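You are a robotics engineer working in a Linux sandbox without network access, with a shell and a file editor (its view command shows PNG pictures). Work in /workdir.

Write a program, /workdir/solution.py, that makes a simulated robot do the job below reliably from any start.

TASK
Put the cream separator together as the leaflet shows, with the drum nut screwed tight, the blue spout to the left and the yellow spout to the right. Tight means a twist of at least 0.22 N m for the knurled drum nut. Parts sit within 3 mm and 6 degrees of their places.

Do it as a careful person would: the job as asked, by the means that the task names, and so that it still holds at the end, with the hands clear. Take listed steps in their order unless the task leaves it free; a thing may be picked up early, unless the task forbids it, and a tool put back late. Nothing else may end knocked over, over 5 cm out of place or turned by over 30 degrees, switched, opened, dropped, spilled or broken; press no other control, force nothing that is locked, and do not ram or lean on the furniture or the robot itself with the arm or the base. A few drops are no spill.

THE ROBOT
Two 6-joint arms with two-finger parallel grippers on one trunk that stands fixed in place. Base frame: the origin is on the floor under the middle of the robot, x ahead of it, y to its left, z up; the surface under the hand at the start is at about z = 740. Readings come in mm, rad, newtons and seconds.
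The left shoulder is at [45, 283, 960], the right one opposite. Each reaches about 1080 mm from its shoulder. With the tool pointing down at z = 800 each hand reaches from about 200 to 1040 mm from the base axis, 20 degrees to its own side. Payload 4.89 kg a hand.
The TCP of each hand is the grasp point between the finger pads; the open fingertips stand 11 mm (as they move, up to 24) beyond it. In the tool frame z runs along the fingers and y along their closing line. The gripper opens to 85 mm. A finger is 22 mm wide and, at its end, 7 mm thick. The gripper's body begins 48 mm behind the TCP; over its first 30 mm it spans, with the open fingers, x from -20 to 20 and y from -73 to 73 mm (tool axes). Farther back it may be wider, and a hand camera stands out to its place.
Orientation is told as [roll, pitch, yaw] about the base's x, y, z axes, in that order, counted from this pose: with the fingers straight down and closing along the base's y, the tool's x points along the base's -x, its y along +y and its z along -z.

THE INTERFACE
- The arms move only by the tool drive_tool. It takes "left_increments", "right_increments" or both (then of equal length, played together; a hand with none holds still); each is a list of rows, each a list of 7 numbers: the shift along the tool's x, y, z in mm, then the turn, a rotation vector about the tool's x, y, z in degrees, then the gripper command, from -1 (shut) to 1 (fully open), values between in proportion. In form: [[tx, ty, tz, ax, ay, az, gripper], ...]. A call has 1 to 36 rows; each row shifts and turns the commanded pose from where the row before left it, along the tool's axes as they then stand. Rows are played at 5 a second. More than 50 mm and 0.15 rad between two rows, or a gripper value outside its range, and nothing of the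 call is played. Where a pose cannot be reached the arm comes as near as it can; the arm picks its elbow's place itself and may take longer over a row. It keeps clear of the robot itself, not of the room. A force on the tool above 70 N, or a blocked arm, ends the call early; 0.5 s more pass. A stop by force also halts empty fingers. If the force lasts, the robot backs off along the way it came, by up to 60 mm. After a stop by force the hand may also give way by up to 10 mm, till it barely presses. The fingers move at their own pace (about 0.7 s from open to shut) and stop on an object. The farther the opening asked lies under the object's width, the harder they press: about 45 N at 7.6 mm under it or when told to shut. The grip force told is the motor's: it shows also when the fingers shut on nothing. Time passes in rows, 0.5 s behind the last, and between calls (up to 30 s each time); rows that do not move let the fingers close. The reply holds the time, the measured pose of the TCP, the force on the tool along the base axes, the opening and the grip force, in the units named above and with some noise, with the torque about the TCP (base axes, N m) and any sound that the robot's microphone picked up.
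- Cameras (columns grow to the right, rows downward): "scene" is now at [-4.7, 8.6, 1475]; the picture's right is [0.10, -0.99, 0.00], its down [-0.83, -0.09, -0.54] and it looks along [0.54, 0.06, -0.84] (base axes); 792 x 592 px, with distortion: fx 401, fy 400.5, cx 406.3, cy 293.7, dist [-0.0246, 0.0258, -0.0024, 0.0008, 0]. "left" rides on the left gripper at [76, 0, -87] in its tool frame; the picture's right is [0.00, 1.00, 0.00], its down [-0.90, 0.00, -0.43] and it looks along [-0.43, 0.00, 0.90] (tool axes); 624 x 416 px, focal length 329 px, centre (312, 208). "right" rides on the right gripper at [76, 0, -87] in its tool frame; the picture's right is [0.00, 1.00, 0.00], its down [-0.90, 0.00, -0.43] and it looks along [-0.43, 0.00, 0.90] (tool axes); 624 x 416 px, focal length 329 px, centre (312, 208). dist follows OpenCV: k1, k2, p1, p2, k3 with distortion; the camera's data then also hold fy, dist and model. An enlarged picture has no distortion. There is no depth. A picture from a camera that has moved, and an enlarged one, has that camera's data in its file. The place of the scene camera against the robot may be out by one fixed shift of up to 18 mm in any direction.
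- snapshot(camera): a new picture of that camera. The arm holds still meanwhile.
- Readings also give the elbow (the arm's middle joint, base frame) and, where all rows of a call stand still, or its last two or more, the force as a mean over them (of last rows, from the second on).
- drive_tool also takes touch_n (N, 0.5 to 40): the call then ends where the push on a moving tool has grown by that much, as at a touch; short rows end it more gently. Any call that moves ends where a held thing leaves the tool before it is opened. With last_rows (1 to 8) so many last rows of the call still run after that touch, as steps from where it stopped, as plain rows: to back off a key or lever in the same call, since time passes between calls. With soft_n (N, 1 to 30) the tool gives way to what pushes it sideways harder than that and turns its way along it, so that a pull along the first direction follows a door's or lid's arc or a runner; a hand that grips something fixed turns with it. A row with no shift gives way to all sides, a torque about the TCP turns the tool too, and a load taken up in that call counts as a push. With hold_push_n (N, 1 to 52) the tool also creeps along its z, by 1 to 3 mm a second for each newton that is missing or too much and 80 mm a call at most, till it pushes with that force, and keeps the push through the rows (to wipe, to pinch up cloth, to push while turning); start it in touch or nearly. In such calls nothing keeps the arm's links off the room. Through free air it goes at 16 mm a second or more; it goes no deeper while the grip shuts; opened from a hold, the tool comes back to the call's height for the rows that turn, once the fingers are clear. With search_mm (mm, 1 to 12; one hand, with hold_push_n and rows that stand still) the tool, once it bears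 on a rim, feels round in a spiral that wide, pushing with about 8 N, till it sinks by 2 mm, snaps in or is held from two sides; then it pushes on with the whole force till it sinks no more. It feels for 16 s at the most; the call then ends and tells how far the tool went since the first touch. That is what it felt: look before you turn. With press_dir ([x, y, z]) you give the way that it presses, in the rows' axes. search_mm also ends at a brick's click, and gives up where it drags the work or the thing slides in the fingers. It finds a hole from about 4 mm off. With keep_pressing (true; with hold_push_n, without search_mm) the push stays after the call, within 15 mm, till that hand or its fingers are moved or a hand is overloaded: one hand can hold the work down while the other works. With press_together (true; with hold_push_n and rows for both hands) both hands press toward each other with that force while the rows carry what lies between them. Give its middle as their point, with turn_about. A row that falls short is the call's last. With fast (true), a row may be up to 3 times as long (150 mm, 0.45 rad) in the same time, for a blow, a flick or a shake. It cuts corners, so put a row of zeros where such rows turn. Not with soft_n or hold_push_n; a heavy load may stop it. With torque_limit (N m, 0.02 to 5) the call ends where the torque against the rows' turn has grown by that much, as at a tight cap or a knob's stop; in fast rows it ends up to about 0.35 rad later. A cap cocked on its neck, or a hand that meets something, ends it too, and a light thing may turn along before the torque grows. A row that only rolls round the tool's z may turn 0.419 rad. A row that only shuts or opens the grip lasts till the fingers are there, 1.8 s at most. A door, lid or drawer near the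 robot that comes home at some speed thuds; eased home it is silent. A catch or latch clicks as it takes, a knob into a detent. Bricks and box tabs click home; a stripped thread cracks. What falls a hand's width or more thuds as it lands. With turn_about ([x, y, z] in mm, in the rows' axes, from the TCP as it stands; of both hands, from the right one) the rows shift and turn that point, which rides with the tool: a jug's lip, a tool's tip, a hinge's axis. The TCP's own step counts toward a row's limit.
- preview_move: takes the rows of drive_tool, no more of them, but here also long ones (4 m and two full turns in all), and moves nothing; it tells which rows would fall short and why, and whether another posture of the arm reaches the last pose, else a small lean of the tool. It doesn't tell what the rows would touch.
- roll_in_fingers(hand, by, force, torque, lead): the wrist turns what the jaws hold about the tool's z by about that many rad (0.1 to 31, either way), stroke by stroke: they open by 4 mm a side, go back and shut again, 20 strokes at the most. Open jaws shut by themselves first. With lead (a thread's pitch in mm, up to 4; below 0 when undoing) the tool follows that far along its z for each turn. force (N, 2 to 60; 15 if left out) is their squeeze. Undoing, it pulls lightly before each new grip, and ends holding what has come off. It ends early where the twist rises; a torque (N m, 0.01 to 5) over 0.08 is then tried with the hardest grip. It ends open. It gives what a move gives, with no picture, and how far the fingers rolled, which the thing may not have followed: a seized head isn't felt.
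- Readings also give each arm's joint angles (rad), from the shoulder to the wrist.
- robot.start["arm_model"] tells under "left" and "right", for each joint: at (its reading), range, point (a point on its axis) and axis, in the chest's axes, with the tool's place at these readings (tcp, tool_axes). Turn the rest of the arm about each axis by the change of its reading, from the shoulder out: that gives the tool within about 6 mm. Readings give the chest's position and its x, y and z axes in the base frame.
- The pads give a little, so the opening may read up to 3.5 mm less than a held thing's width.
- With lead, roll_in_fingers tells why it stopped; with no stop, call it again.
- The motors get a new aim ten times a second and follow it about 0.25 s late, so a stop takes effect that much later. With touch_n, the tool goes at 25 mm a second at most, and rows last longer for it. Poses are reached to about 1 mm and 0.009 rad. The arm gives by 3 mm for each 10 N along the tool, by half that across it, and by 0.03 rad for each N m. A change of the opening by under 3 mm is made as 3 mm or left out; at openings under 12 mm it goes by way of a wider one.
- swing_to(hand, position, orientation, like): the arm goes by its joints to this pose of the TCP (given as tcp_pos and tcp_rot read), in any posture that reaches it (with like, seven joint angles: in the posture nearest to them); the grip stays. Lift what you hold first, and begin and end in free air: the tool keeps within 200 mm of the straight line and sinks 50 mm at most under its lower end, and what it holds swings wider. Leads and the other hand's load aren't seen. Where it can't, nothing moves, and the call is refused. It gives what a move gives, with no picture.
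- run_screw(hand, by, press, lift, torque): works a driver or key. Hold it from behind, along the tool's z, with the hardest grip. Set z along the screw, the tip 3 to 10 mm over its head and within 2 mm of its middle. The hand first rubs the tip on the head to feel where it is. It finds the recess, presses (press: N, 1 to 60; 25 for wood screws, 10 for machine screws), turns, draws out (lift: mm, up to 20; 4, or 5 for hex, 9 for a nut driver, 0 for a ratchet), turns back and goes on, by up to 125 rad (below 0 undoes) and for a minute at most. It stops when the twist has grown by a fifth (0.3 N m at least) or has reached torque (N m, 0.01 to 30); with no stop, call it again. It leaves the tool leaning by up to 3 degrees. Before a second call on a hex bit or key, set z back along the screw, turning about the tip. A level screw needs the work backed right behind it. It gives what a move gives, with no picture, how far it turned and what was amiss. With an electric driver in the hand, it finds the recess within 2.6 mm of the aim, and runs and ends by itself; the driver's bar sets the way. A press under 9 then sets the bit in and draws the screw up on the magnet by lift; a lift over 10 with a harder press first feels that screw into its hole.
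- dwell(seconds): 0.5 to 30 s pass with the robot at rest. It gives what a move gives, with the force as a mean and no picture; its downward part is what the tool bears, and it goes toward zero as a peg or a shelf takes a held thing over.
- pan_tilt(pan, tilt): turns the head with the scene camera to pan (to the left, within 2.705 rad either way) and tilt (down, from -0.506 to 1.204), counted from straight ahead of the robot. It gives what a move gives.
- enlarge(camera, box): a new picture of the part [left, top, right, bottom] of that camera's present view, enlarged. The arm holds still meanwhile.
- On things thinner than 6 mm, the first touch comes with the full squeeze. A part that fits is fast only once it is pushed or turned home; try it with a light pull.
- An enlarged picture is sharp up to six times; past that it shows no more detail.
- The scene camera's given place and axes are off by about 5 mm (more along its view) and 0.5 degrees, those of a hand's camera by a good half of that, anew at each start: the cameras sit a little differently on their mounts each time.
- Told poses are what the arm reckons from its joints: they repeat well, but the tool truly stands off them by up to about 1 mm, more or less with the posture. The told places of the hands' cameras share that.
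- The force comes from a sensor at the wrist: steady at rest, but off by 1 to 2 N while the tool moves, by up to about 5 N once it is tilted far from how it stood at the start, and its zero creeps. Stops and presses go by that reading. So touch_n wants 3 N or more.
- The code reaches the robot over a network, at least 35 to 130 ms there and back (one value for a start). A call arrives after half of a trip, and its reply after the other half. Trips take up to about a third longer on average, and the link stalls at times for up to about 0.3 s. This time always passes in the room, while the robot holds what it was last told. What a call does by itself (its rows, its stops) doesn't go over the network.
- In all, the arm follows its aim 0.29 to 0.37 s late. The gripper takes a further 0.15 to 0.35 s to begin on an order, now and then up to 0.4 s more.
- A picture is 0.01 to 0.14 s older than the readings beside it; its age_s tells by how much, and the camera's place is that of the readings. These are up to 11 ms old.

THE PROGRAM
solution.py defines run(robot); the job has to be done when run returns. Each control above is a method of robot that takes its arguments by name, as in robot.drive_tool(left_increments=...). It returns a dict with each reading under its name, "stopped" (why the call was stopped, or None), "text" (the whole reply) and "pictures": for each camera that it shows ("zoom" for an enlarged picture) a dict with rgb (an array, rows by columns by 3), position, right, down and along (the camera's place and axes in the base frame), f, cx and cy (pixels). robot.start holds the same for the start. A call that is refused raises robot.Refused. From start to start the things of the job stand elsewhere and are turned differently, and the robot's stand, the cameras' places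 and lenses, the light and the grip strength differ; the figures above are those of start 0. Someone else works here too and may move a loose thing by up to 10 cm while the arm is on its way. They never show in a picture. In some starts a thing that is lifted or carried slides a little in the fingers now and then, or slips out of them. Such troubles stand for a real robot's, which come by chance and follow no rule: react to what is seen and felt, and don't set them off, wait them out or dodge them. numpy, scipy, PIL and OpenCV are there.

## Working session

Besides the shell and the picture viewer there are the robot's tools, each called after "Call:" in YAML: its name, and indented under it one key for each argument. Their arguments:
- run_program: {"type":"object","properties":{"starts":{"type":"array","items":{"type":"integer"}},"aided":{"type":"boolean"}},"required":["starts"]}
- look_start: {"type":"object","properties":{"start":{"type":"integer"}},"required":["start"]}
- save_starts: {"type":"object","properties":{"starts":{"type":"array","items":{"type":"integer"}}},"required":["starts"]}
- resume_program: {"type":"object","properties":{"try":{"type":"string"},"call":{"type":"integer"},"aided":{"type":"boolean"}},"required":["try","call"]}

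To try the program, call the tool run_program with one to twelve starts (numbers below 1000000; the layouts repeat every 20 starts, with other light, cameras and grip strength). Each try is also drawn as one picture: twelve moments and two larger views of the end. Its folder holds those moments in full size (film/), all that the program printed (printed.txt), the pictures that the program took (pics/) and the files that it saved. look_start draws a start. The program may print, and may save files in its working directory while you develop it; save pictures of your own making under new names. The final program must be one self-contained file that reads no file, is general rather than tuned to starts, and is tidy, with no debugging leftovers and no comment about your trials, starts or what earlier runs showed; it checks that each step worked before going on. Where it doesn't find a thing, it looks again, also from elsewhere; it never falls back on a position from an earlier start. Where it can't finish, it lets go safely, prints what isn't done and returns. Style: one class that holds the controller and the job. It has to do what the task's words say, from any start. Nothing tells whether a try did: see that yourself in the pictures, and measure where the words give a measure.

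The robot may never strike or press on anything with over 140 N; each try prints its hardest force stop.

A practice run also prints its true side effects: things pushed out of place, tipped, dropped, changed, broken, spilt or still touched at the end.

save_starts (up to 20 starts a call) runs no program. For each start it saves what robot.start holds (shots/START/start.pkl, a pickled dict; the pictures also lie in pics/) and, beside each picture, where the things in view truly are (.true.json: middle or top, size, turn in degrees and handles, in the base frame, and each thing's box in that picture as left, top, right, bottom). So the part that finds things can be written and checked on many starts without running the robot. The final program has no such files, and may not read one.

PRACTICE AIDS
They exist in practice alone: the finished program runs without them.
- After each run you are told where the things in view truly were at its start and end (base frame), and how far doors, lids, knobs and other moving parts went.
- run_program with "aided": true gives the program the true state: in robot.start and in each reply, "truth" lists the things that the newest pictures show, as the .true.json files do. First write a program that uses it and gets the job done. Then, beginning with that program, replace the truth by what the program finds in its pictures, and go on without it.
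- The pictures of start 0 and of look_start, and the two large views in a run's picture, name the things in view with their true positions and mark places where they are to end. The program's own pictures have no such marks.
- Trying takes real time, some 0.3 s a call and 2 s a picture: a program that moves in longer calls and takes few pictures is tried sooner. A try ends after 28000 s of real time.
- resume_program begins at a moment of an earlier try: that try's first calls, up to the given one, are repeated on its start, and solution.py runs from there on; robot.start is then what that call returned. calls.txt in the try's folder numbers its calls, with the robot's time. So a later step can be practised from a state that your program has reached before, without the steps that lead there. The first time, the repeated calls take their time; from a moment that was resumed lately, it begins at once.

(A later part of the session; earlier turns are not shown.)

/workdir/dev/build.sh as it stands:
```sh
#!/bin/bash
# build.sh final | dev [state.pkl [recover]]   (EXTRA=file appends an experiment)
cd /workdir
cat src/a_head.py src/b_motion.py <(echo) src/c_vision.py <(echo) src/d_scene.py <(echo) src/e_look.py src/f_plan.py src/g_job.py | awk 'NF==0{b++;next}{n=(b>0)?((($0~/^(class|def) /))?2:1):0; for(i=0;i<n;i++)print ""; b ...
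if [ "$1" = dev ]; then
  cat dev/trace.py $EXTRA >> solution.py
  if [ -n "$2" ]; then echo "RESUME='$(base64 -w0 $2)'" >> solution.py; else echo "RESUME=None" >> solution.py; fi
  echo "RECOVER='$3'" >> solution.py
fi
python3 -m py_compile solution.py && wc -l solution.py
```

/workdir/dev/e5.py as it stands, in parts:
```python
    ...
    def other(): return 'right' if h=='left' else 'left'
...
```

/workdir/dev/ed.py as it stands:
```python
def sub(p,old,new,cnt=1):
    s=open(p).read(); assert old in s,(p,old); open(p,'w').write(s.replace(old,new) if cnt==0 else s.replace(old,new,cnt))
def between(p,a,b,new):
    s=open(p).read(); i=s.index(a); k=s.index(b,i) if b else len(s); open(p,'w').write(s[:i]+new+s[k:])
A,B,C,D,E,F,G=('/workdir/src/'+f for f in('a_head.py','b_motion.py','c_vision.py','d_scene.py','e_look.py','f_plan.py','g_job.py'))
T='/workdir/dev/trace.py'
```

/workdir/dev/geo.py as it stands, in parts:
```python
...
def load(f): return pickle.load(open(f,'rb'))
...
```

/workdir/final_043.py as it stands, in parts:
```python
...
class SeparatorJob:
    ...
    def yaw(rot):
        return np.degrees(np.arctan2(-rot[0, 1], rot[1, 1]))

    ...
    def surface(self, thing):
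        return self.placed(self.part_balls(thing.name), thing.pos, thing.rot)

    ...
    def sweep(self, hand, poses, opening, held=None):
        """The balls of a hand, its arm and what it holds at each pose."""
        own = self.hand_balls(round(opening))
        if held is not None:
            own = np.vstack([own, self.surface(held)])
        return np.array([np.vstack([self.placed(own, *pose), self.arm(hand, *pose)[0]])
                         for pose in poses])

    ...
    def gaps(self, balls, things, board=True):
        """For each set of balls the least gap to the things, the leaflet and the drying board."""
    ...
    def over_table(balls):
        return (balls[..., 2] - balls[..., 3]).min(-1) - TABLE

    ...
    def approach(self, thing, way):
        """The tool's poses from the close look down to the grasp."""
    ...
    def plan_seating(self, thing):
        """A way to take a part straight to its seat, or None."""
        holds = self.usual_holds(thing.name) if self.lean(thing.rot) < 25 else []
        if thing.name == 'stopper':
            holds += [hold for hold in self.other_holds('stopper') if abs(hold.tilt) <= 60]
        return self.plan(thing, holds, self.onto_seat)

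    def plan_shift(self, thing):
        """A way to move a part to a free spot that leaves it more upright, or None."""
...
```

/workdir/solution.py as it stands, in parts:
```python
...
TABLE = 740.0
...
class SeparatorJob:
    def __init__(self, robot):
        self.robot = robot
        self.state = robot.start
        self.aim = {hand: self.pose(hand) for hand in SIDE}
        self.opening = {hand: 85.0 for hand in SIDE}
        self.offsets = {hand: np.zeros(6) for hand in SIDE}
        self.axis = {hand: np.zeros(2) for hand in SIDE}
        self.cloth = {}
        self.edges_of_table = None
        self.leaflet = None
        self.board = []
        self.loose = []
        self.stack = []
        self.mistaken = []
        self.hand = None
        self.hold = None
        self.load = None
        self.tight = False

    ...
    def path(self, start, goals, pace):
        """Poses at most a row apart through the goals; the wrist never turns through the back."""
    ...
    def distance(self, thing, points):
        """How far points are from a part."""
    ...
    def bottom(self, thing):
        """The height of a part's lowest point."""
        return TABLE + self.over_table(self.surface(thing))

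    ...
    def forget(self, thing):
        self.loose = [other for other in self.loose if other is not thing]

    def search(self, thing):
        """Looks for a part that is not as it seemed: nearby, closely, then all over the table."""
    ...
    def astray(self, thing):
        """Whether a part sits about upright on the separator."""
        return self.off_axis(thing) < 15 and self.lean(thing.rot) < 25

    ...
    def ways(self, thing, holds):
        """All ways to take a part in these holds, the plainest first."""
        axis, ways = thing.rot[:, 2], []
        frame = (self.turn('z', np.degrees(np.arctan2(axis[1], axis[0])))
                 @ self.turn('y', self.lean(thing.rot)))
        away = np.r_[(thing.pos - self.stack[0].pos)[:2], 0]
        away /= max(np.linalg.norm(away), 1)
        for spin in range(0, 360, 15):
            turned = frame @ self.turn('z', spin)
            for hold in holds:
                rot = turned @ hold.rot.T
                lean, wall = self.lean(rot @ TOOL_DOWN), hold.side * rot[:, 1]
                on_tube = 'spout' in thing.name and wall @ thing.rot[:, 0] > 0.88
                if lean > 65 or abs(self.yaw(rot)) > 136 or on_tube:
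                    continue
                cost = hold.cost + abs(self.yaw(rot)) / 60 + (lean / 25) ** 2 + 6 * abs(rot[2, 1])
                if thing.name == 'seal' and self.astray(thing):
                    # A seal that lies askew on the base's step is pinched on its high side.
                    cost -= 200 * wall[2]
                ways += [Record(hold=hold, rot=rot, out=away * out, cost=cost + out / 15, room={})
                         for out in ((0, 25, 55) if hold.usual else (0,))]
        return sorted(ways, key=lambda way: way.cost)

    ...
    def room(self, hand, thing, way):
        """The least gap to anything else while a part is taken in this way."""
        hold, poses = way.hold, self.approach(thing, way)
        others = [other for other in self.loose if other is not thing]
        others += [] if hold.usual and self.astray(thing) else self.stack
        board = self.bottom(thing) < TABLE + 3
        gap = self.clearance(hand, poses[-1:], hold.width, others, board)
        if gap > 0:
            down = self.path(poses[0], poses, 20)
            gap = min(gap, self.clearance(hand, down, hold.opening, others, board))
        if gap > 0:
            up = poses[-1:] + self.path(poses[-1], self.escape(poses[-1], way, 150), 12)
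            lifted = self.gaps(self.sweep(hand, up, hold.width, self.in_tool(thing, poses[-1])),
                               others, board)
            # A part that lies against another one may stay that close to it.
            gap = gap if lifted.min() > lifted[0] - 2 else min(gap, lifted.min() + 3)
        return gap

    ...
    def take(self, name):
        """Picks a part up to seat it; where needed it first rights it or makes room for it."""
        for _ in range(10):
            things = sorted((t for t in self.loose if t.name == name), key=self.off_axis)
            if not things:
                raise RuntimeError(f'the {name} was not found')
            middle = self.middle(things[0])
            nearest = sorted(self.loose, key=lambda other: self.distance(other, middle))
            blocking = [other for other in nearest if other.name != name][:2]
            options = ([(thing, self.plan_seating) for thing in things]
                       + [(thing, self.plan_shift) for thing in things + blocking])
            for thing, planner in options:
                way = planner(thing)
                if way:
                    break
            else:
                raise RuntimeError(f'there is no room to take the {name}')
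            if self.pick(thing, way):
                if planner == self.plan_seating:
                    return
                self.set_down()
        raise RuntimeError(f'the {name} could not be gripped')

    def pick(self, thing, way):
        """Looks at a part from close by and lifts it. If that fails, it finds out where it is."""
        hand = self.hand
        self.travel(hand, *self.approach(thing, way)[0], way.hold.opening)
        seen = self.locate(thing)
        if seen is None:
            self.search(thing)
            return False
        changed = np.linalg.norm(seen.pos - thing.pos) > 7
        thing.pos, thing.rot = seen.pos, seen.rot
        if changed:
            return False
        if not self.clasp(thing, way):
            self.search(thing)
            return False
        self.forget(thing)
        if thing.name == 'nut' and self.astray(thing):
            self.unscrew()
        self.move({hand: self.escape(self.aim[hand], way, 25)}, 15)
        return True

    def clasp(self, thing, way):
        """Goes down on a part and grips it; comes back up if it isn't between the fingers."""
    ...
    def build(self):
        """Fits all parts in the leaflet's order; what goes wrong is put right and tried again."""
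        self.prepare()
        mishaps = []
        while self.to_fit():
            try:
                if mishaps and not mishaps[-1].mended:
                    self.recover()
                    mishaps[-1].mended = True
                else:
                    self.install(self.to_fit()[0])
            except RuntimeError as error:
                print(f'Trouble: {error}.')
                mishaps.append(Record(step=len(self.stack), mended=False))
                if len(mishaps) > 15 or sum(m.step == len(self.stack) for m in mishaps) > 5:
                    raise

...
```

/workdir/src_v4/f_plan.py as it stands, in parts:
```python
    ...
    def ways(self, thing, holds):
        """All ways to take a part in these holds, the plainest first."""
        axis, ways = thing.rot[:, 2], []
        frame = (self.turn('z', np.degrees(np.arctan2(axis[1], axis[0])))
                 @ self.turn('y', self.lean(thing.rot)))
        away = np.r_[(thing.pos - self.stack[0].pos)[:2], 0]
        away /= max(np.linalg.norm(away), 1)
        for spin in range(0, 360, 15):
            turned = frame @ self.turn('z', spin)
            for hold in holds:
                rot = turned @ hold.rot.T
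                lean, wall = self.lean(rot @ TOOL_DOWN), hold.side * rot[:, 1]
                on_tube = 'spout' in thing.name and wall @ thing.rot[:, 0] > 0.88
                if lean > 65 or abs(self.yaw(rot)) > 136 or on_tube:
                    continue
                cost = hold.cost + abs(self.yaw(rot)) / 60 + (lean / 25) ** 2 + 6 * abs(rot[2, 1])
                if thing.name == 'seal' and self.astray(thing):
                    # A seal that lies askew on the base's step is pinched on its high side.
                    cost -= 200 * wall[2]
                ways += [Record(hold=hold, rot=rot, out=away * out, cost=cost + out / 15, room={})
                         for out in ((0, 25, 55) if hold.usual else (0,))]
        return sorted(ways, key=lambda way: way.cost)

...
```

View /workdir/t.png

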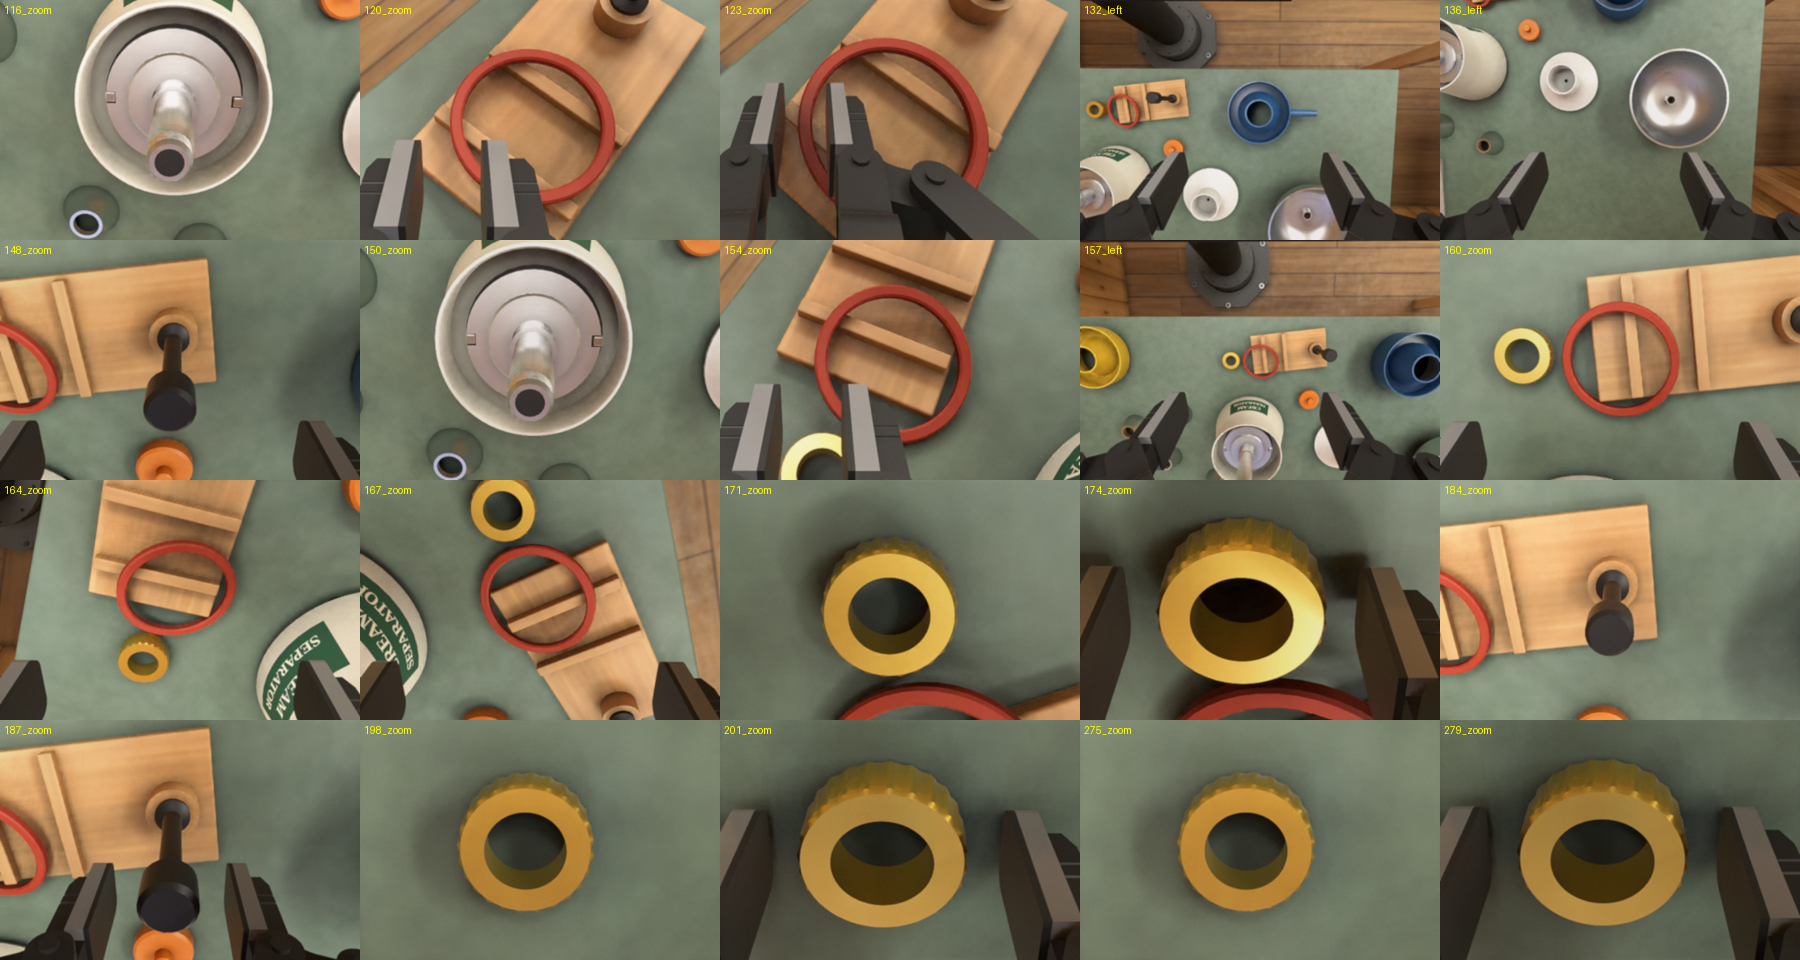

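```bash
cd /workdir; sed -n 1,25p dev/vlib.py; ls runs/039_start44/state_c00* | head -4; cat > dev/t46.py <<'E'
"""planner on seals lying askew on the drying board"""
import sys,pickle,glob,time,importlib.util,numpy as np
from types import SimpleNamespace as R
sp=importlib.util.spec_from_file_location('s',sys.argv[1]); S=importlib.util.module_from_spec(sp); sp.loader.exec_module(S)
np.set_printoptions(suppress=True,precision=1)
def rec(v):
    if isinstance(v,dict) and '__rec' in v: return R(**{k:rec(x) for k,x in v['__rec'].items()})
    return [rec(x) for x in v] if isinstance(v,list) else v
class J(S.SeparatorJob):
    def __init__(s): pass
    def use(s,h): s.hand=h
    def reachable(s,h,g): return True
for d in sys.argv[2:]:
    j=J(); vars(j).update({k:rec(v) for k,v in pickle.load(open(sorted(glob.glob(d+'/state_c*'))[1],'rb')).items()})
    seal=next(t for t in j.loose if t.name=='seal'); stop=next(t for t in j.loose if t.name=='stopper')
    u=(stop.pos-seal.pos)*[1,1,0]; u/=np.linalg.norm(u); v=np.cross(S.UP,u); home=seal.pos*[1,1,0]
    for tag,mid,high,lean in (('end',home-31.7*u-14.8*v+752*S.UP,u,14),('side+',home+38*v+751*S.UP,-v,13),('side-',home-38*v+751*S.UP,v,13),('plate',home+15*u+757*S.UP,-u,6),('beside',home-80*u+743*S.UP,u,0)):
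        seal.rot=S.Rotation.from_rotvec(np.radians(lean)*np.cross(high,S.UP)).as_matrix(); seal.pos=mid-3*seal.rot[:,2]
        keep=list(j.loose); j.loose=[t for t in keep if t is seal or j.gaps(j.surface(seal)[None],[t],False)[0]>0]
        t=time.time(); w=j.plan_seating(seal); kind='seat'
        if w is None: w=j.plan_shift(seal); kind='shift'
        j.loose=keep
        if w is None: print(d[-7:],tag,np.round(mid),'NONE',f'{time.time()-t:.0f}s'); continue
        wall=w.hold.side*w.rot[:,1]; g=j.approach(seal,w)[-1]
        print(d[-7:],tag,np.round(mid),kind,j.hand,f'yaw{j.yaw(w.rot):.0f} highness{wall@high:.2f} tips z{j.over_table(j.sweep(j.hand,[g],w.hold.width)).min():.1f} out{np.linalg.norm(w.out):.0f} {time.time()-t:.0f}s')
E
python3 dev/t46.py final_043.py runs/039_start44 runs/042_start41
```

```text
import pickle,numpy as np,cv2,time,glob,json,sys,os
from PIL import Image
np.set_printoptions(suppress=True,precision=2,linewidth=170)
exec(''.join(open(f).read()+'\n' for f in sorted(glob.glob('/workdir/src/*.py'))))
NM={'separator motor':'motor','drum base':'base','rubber seal':'seal','cone disc':'disc','parting disc':'parting disc','drum hood':'hood','skim milk spout':'blue spout','cream spout':'yellow spout','float chamber':'chamber','float':'float','milk bowl':'bowl','milk stopper':'stopper','knurled drum nut':'nut'}
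def job():
    j=SeparatorJob(Record(start=pickle.load(open('/workdir/shots/0/start.pkl','rb')))); j.edges_of_table=240,940,-490,790; return j
def ld(j,f,w=None):
    p=pickle.load(open(f if f.endswith('.pkl') else f+'.pkl','rb')); p.setdefault('rgb',None)
    if p['rgb'] is None: p['rgb']=np.array(Image.open(f.replace('.pkl','')+'.png').convert('RGB'))
    if 'offsets' in p and getattr(j,'own',True): j.offsets[p['hand']]=p['offsets']
    if p.get('cloth'): j.cloth=p['cloth']
    v=j.make_view(p['hand'],p,p['tcp'][0],p.get('width',85) if w is None else w); v.p=p; return v
def truth(V):
    out=[]
    for v in V:
        for t in v.p['truth'] or []:
            if t['name'] in NM:
                c=np.array(t['centre'][:2],float)
                if 'spout' in t['name']: a=np.radians(t['yaw']); c-=29*np.array([np.cos(a),np.sin(a)])
                if not any(np.linalg.norm(c-o[1])<5 and o[0]==NM[t['name']] for o in out): out.append((NM[t['name']],c,t))
    return out
def draw(j,v,things,out=None,k=1,whole=False):
    im=np.nan_to_num(v.image,nan=120).astype(np.uint8); im=(im*.5+v.p['rgb']*.5).astype(np.uint8) if hasattr(v,'p') else im
    im=cv2.resize(im,None,fx=k,fy=k,interpolation=cv2.INTER_CUBIC)
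runs/039_start44/state_c0049.pkl
runs/039_start44/state_c0065.pkl
runs/039_start44/state_c0081.pkl
runs/039_start44/state_c0097.pkl
start44 end [403. 176. 752.] NONE 0s
start44 side+ [347. 204. 751.] NONE 0s
start44 side- [423. 209. 751.] NONE 0s
start44 plate [384. 221. 757.] seat left yaw-56 highness0.50 tips z15.9 out0 0s
start44 beside [392. 127. 743.] seat left yaw-45 highness-0.65 tips z0.6 out0 0s
start41 end [287. 130. 752.] NONE 0s
start41 side+ [237. 166. 751.] NONE 0s
start41 side- [313. 161. 751.] NONE 0s
start41 plate [276. 178. 757.] seat left yaw-64 highness0.50 tips z15.9 out0 0s
start41 beside [269.  83. 743.] seat left yaw-45 highness-0.75 tips z0.6 out0 0s
```

```bash
cd /workdir; python3 - <<'E'
import sys; sys.path.insert(0,'dev')
from ed import *
sub(F,"""                if thing.name == 'seal' and self.astray(thing):
                    # A seal that lies askew on the base's step is pinched on its high side.
                    cost -= 200 * wall[2]
""","""                cost += 10 * sum(np.trace(rot.T @ missed) > 2.8 for missed in self.missed)
                if thing.name == 'seal':
                    # A seal that lies askew is pinched on its high side, where nothing is under it.
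                    cost -= 200 * wall[2]
""")
sub(F,"""        board = self.bottom(thing) < TABLE + 3
""","""        # The drying board is avoided unless the part may lie on it or be propped up by it.
        board = self.bottom(thing) < TABLE + 3 and not 5 < self.lean(thing.rot) < 45
""")
sub(B,"""        self.mistaken = []
""","""        self.mistaken = []
        self.missed = []
""")
sub(G,"""            blocking = [other for other in nearest if other.name != name][:2]
""","""            blocking = [other for other in nearest
                        if other.name != name and self.distance(other, middle) < 130][:2]
""")
sub(G,"""        if not self.clasp(thing, way):
            self.search(thing)
            return False
        self.forget(thing)
""","""        if not self.clasp(thing, way):
            self.missed.append(way.rot)
            self.search(thing)
            return False
        self.missed = []
        self.forget(thing)
""")
sub(G,"""                if len(mishaps) > 15 or sum(m.step == len(self.stack) for m in mishaps) > 5:
""","""                if sum(mishap.step == len(self.stack) for mishap in mishaps) > 8:
""")
s=open('dev/t46.py').read().replace("def __init__(s): pass","def __init__(s): s.missed=[]"); open('dev/t46.py','w').write(s)
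E
dev/build.sh final; awk 'length>100{print FILENAME": "FNR": "length}' solution.py; cp solution.py /tmp/cand.py; python3 dev/t46.py /tmp/cand.py runs/039_start44 runs/042_start41 runs/042_start47; cp final_043.py solution.py
```

```text
1748 solution.py
start44 end [403. 176. 752.] seat right yaw109 highness-0.25 tips z6.8 out0 1s
start44 side+ [347. 204. 751.] seat left yaw-86 highness0.97 tips z14.3 out0 0s
start44 side- [423. 209. 751.] seat left yaw-86 highness0.97 tips z14.3 out0 0s
start44 plate [384. 221. 757.] seat left yaw-41 highness0.70 tips z16.5 out0 0s
start44 beside [392. 127. 743.] seat left yaw-45 highness-0.65 tips z0.6 out0 0s
start41 end [287. 130. 752.] seat left yaw-123 highness0.49 tips z12.7 out0 0s
start41 side+ [237. 166. 751.] seat left yaw-94 highness0.97 tips z14.3 out0 0s
start41 side- [313. 161. 751.] seat left yaw-94 highness0.97 tips z14.3 out0 0s
start41 plate [276. 178. 757.] seat left yaw-49 highness0.70 tips z16.5 out0 0s
start41 beside [269.  83. 743.] seat left yaw-45 highness-0.75 tips z0.6 out0 0s
start47 end [308.  38. 752.] seat right yaw99 highness-0.25 tips z6.8 out0 0s
start47 side+ [259.  75. 751.] seat right yaw-96 highness0.97 tips z14.3 out0 0s
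start47 side- [334.  67. 751.] seat right yaw-96 highness0.97 tips z14.3 out0 0s
start47 plate [298.  86. 757.] seat right yaw-51 highness0.70 tips z16.5 out0 0s
start47 beside [288.  -9. 743.] seat right yaw-45 highness-0.77 tips z0.6 out0 0s
```

```bash
cd /workdir; python3 - <<'E'
import sys; sys.path.insert(0,'dev')
from ed import *
sub(F,"""                if lean > 65 or abs(self.yaw(rot)) > 136 or on_tube:
                    continue
""","""                # A seal that lies askew is pinched on its high side, where nothing is under it.
                slope = np.hypot(*axis[:2]) if thing.name == 'seal' else 0
                low = slope > 0.08 and wall[2] < 0.65 * slope
                if lean > 65 or abs(self.yaw(rot)) > 136 or on_tube or low:
                    continue
""")
sub(F,"""                if thing.name == 'seal':
                    # A seal that lies askew is pinched on its high side, where nothing is under it.
                    cost -= 200 * wall[2]
""","""                cost -= 200 * wall[2] if slope else 0
""")
s=open('dev/t46.py').read().replace("""        j.loose=keep
""","""        if w is None:
            j.loose=[t for t in j.loose if t.name not in('stopper','nut')]; w=j.plan_seating(seal); kind='seat after clearing'
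        j.loose=keep
"""); open('dev/t46.py','w').write(s)
E
dev/build.sh final; awk 'length>100{print FILENAME": "FNR": "length}' solution.py; cp solution.py /tmp/cand.py; python3 dev/t46.py /tmp/cand.py runs/039_start44 runs/042_start4[13578] | grep -v beside; grep -n "def ways" -A27 src/f_plan.py; cp final_043.py solution.py
```

```text
1749 solution.py
start44 end [403. 176. 752.] seat left yaw-130 highness0.69 tips z14.0 out0 0s
start44 side+ [347. 204. 751.] seat left yaw-86 highness0.97 tips z14.3 out0 0s
start44 side- [423. 209. 751.] seat left yaw-86 highness0.97 tips z14.3 out0 0s
start44 plate [384. 221. 757.] seat left yaw-41 highness0.70 tips z16.5 out0 0s
start41 end [287. 130. 752.] seat left yaw27 highness0.84 tips z14.9 out0 0s
start41 side+ [237. 166. 751.] seat left yaw-94 highness0.97 tips z14.3 out0 0s
start41 side- [313. 161. 751.] seat left yaw-94 highness0.97 tips z14.3 out0 0s
start41 plate [276. 178. 757.] seat left yaw-49 highness0.70 tips z16.5 out0 0s
start43 end [310. 150. 752.] seat left yaw13 highness0.94 tips z15.5 out0 0s
start43 side+ [258. 184. 751.] seat left yaw-92 highness0.97 tips z14.3 out0 0s
start43 side- [334. 181. 751.] seat left yaw-92 highness0.97 tips z14.3 out0 0s
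start43 plate [297. 197. 757.] seat left yaw13 highness0.96 tips z17.1 out0 0s
start45 end [343. 187. 752.] seat left yaw26 highness0.84 tips z14.9 out0 0s
start45 side+ [293. 223. 751.] seat left yaw-95 highness0.97 tips z14.3 out0 0s
start45 side- [369. 216. 751.] seat left yaw-95 highness0.97 tips z14.3 out0 0s
start45 plate [332. 235. 757.] seat left yaw-50 highness0.70 tips z16.5 out0 0s
start47 end [308.  38. 752.] seat right yaw128 highness0.69 tips z14.0 out0 0s
start47 side+ [259.  75. 751.] seat right yaw-96 highness0.97 tips z14.3 out0 0s
start47 side- [334.  67. 751.] seat right yaw-96 highness0.97 tips z14.3 out0 0s
start47 plate [298.  86. 757.] seat right yaw-51 highness0.70 tips z16.5 out0 0s
start48 end [357.  66. 752.] seat right yaw33 highness0.84 tips z14.9 out0 0s
start48 side+ [302.  95. 751.] seat right yaw-87 highness0.97 tips z14.3 out0 0s
start48 side- [378.  99. 751.] seat right yaw-103 highness0.94 tips z14.1 out0 0s
start48 plate [340. 112. 757.] seat right yaw-132 highness0.70 tips z16.5 out0 0s
74:    def ways(self, thing, holds):
75-        """All ways to take a part in these holds, the plainest first."""
76-        axis, ways = thing.rot[:, 2], []
77-        frame = (self.turn('z', np.degrees(np.arctan2(axis[1], axis[0])))
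78-                 @ self.turn('y', self.lean(thing.rot)))
79-        away = np.r_[(thing.pos - self.stack[0].pos)[:2], 0]
80-        away /= max(np.linalg.norm(away), 1)
81-        for spin in range(0, 360, 15):
82-            turned = frame @ self.turn('z', spin)
83-            for hold in holds:
84-                rot = turned @ hold.rot.T
85-                lean, wall = self.lean(rot @ TOOL_DOWN), hold.side * rot[:, 1]
86-                on_tube = 'spout' in thing.name and wall @ thing.rot[:, 0] > 0.88
87-                # A seal that lies askew is pinched on its high side, where nothing is under it.
88-                slope = np.hypot(*axis[:2]) if thing.name == 'seal' else 0
89-                low = slope > 0.08 and wall[2] < 0.65 * slope
90-                if lean > 65 or abs(self.yaw(rot)) > 136 or on_tube or low:
91-                    continue
92-                cost = hold.cost + abs(self.yaw(rot)) / 60 + (lean / 25) ** 2 + 6 * abs(rot[2, 1])
93-                cost += 10 * sum(np.trace(rot.T @ missed) > 2.8 for missed in self.missed)
94-                cost -= 200 * wall[2] if slope else 0
95-                ways += [Record(hold=hold, rot=rot, out=away * out, cost=cost + out / 15, room={})
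96-                         for out in ((0, 25, 55) if hold.usual else (0,))]
97-        return sorted(ways, key=lambda way: way.cost)
98-
99-    def approach(self, thing, way):
100-        """The tool's poses from the close look down to the grasp."""
101-        axis = way.rot @ way.hold.rot[:, 2]
```

```bash
cd /workdir; md5sum solution.py final_043.py; wc -l solution.py src/*.py; ls runs | tail -30; cat dev/build.sh
```

```text
82eedf1788e854de13694e27656536ef  solution.py
82eedf1788e854de13694e27656536ef  final_043.py
  1742 solution.py
   177 src/a_head.py
   270 src/b_motion.py
   250 src/c_vision.py
   272 src/d_scene.py
   214 src/e_look.py
   202 src/f_plan.py
   362 src/g_job.py
  3489 total
039_start44
039_start45
040_start42
041_start42
042_start41
042_start43
042_start45
042_start46
042_start47
042_start48
043_start1012
043_start1013
043_start1014
043_start1015
043_start1016
043_start1017
043_start1018
043_start1019
043_start1020
043_start1021
043_start1022
043_start1028
044_start1023
044_start1024
044_start1025
044_start1026
044_start1027
044_start1029
044_start1030
044_start1031
#!/bin/bash
# build.sh final | dev [state.pkl [recover]]   (EXTRA=file appends an experiment)
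cd /workdir
cat src/a_head.py src/b_motion.py <(echo) src/c_vision.py <(echo) src/d_scene.py <(echo) src/e_look.py src/f_plan.py src/g_job.py | awk 'NF==0{b++;next}{n=(b>0)?((($0~/^(class|def) /))?2:1):0; for(i=0;i<n;i++)print ""; b=0; print}' > solution.py
if [ "$1" = dev ]; then
  cat dev/trace.py $EXTRA >> solution.py
  if [ -n "$2" ]; then echo "RESUME='$(base64 -w0 $2)'" >> solution.py; else echo "RESUME=None" >> solution.py; fi
  echo "RECOVER='$3'" >> solution.py
fi
python3 -m py_compile solution.py && wc -l solution.py
```

```bash
cd /workdir; diff <(cat final_043.py) /tmp/cand.py
```

```text
191a192
>         self.missed = []
1271c1272,1275
<                 if lean > 65 or abs(self.yaw(rot)) > 136 or on_tube:
---
>                 # A seal that lies askew is pinched on its high side, where nothing is under it.
>                 slope = np.hypot(*axis[:2]) if thing.name == 'seal' else 0
>                 low = slope > 0.08 and wall[2] < 0.65 * slope
>                 if lean > 65 or abs(self.yaw(rot)) > 136 or on_tube or low:
1274,1276c1278,1279
<                 if thing.name == 'seal' and self.astray(thing):
<                     # A seal that lies askew on the base's step is pinched on its high side.
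<                     cost -= 200 * wall[2]
---
>                 cost += 10 * sum(np.trace(rot.T @ missed) > 2.8 for missed in self.missed)
>                 cost -= 200 * wall[2] if slope else 0
1300c1303,1304
<         board = self.bottom(thing) < TABLE + 3
---
>         # The drying board is avoided unless the part may lie on it or be propped up by it.
>         board = self.bottom(thing) < TABLE + 3 and not 5 < self.lean(thing.rot) < 45
1398c1402,1403
<             blocking = [other for other in nearest if other.name != name][:2]
---
>             blocking = [other for other in nearest
>                         if other.name != name and self.distance(other, middle) < 130][:2]
1425a1431
>             self.missed.append(way.rot)
1427a1434
>         self.missed = []
1724c1731
<                 if len(mishaps) > 15 or sum(m.step == len(self.stack) for m in mishaps) > 5:
---
>                 if sum(mishap.step == len(self.stack) for mishap in mishaps) > 8:
```

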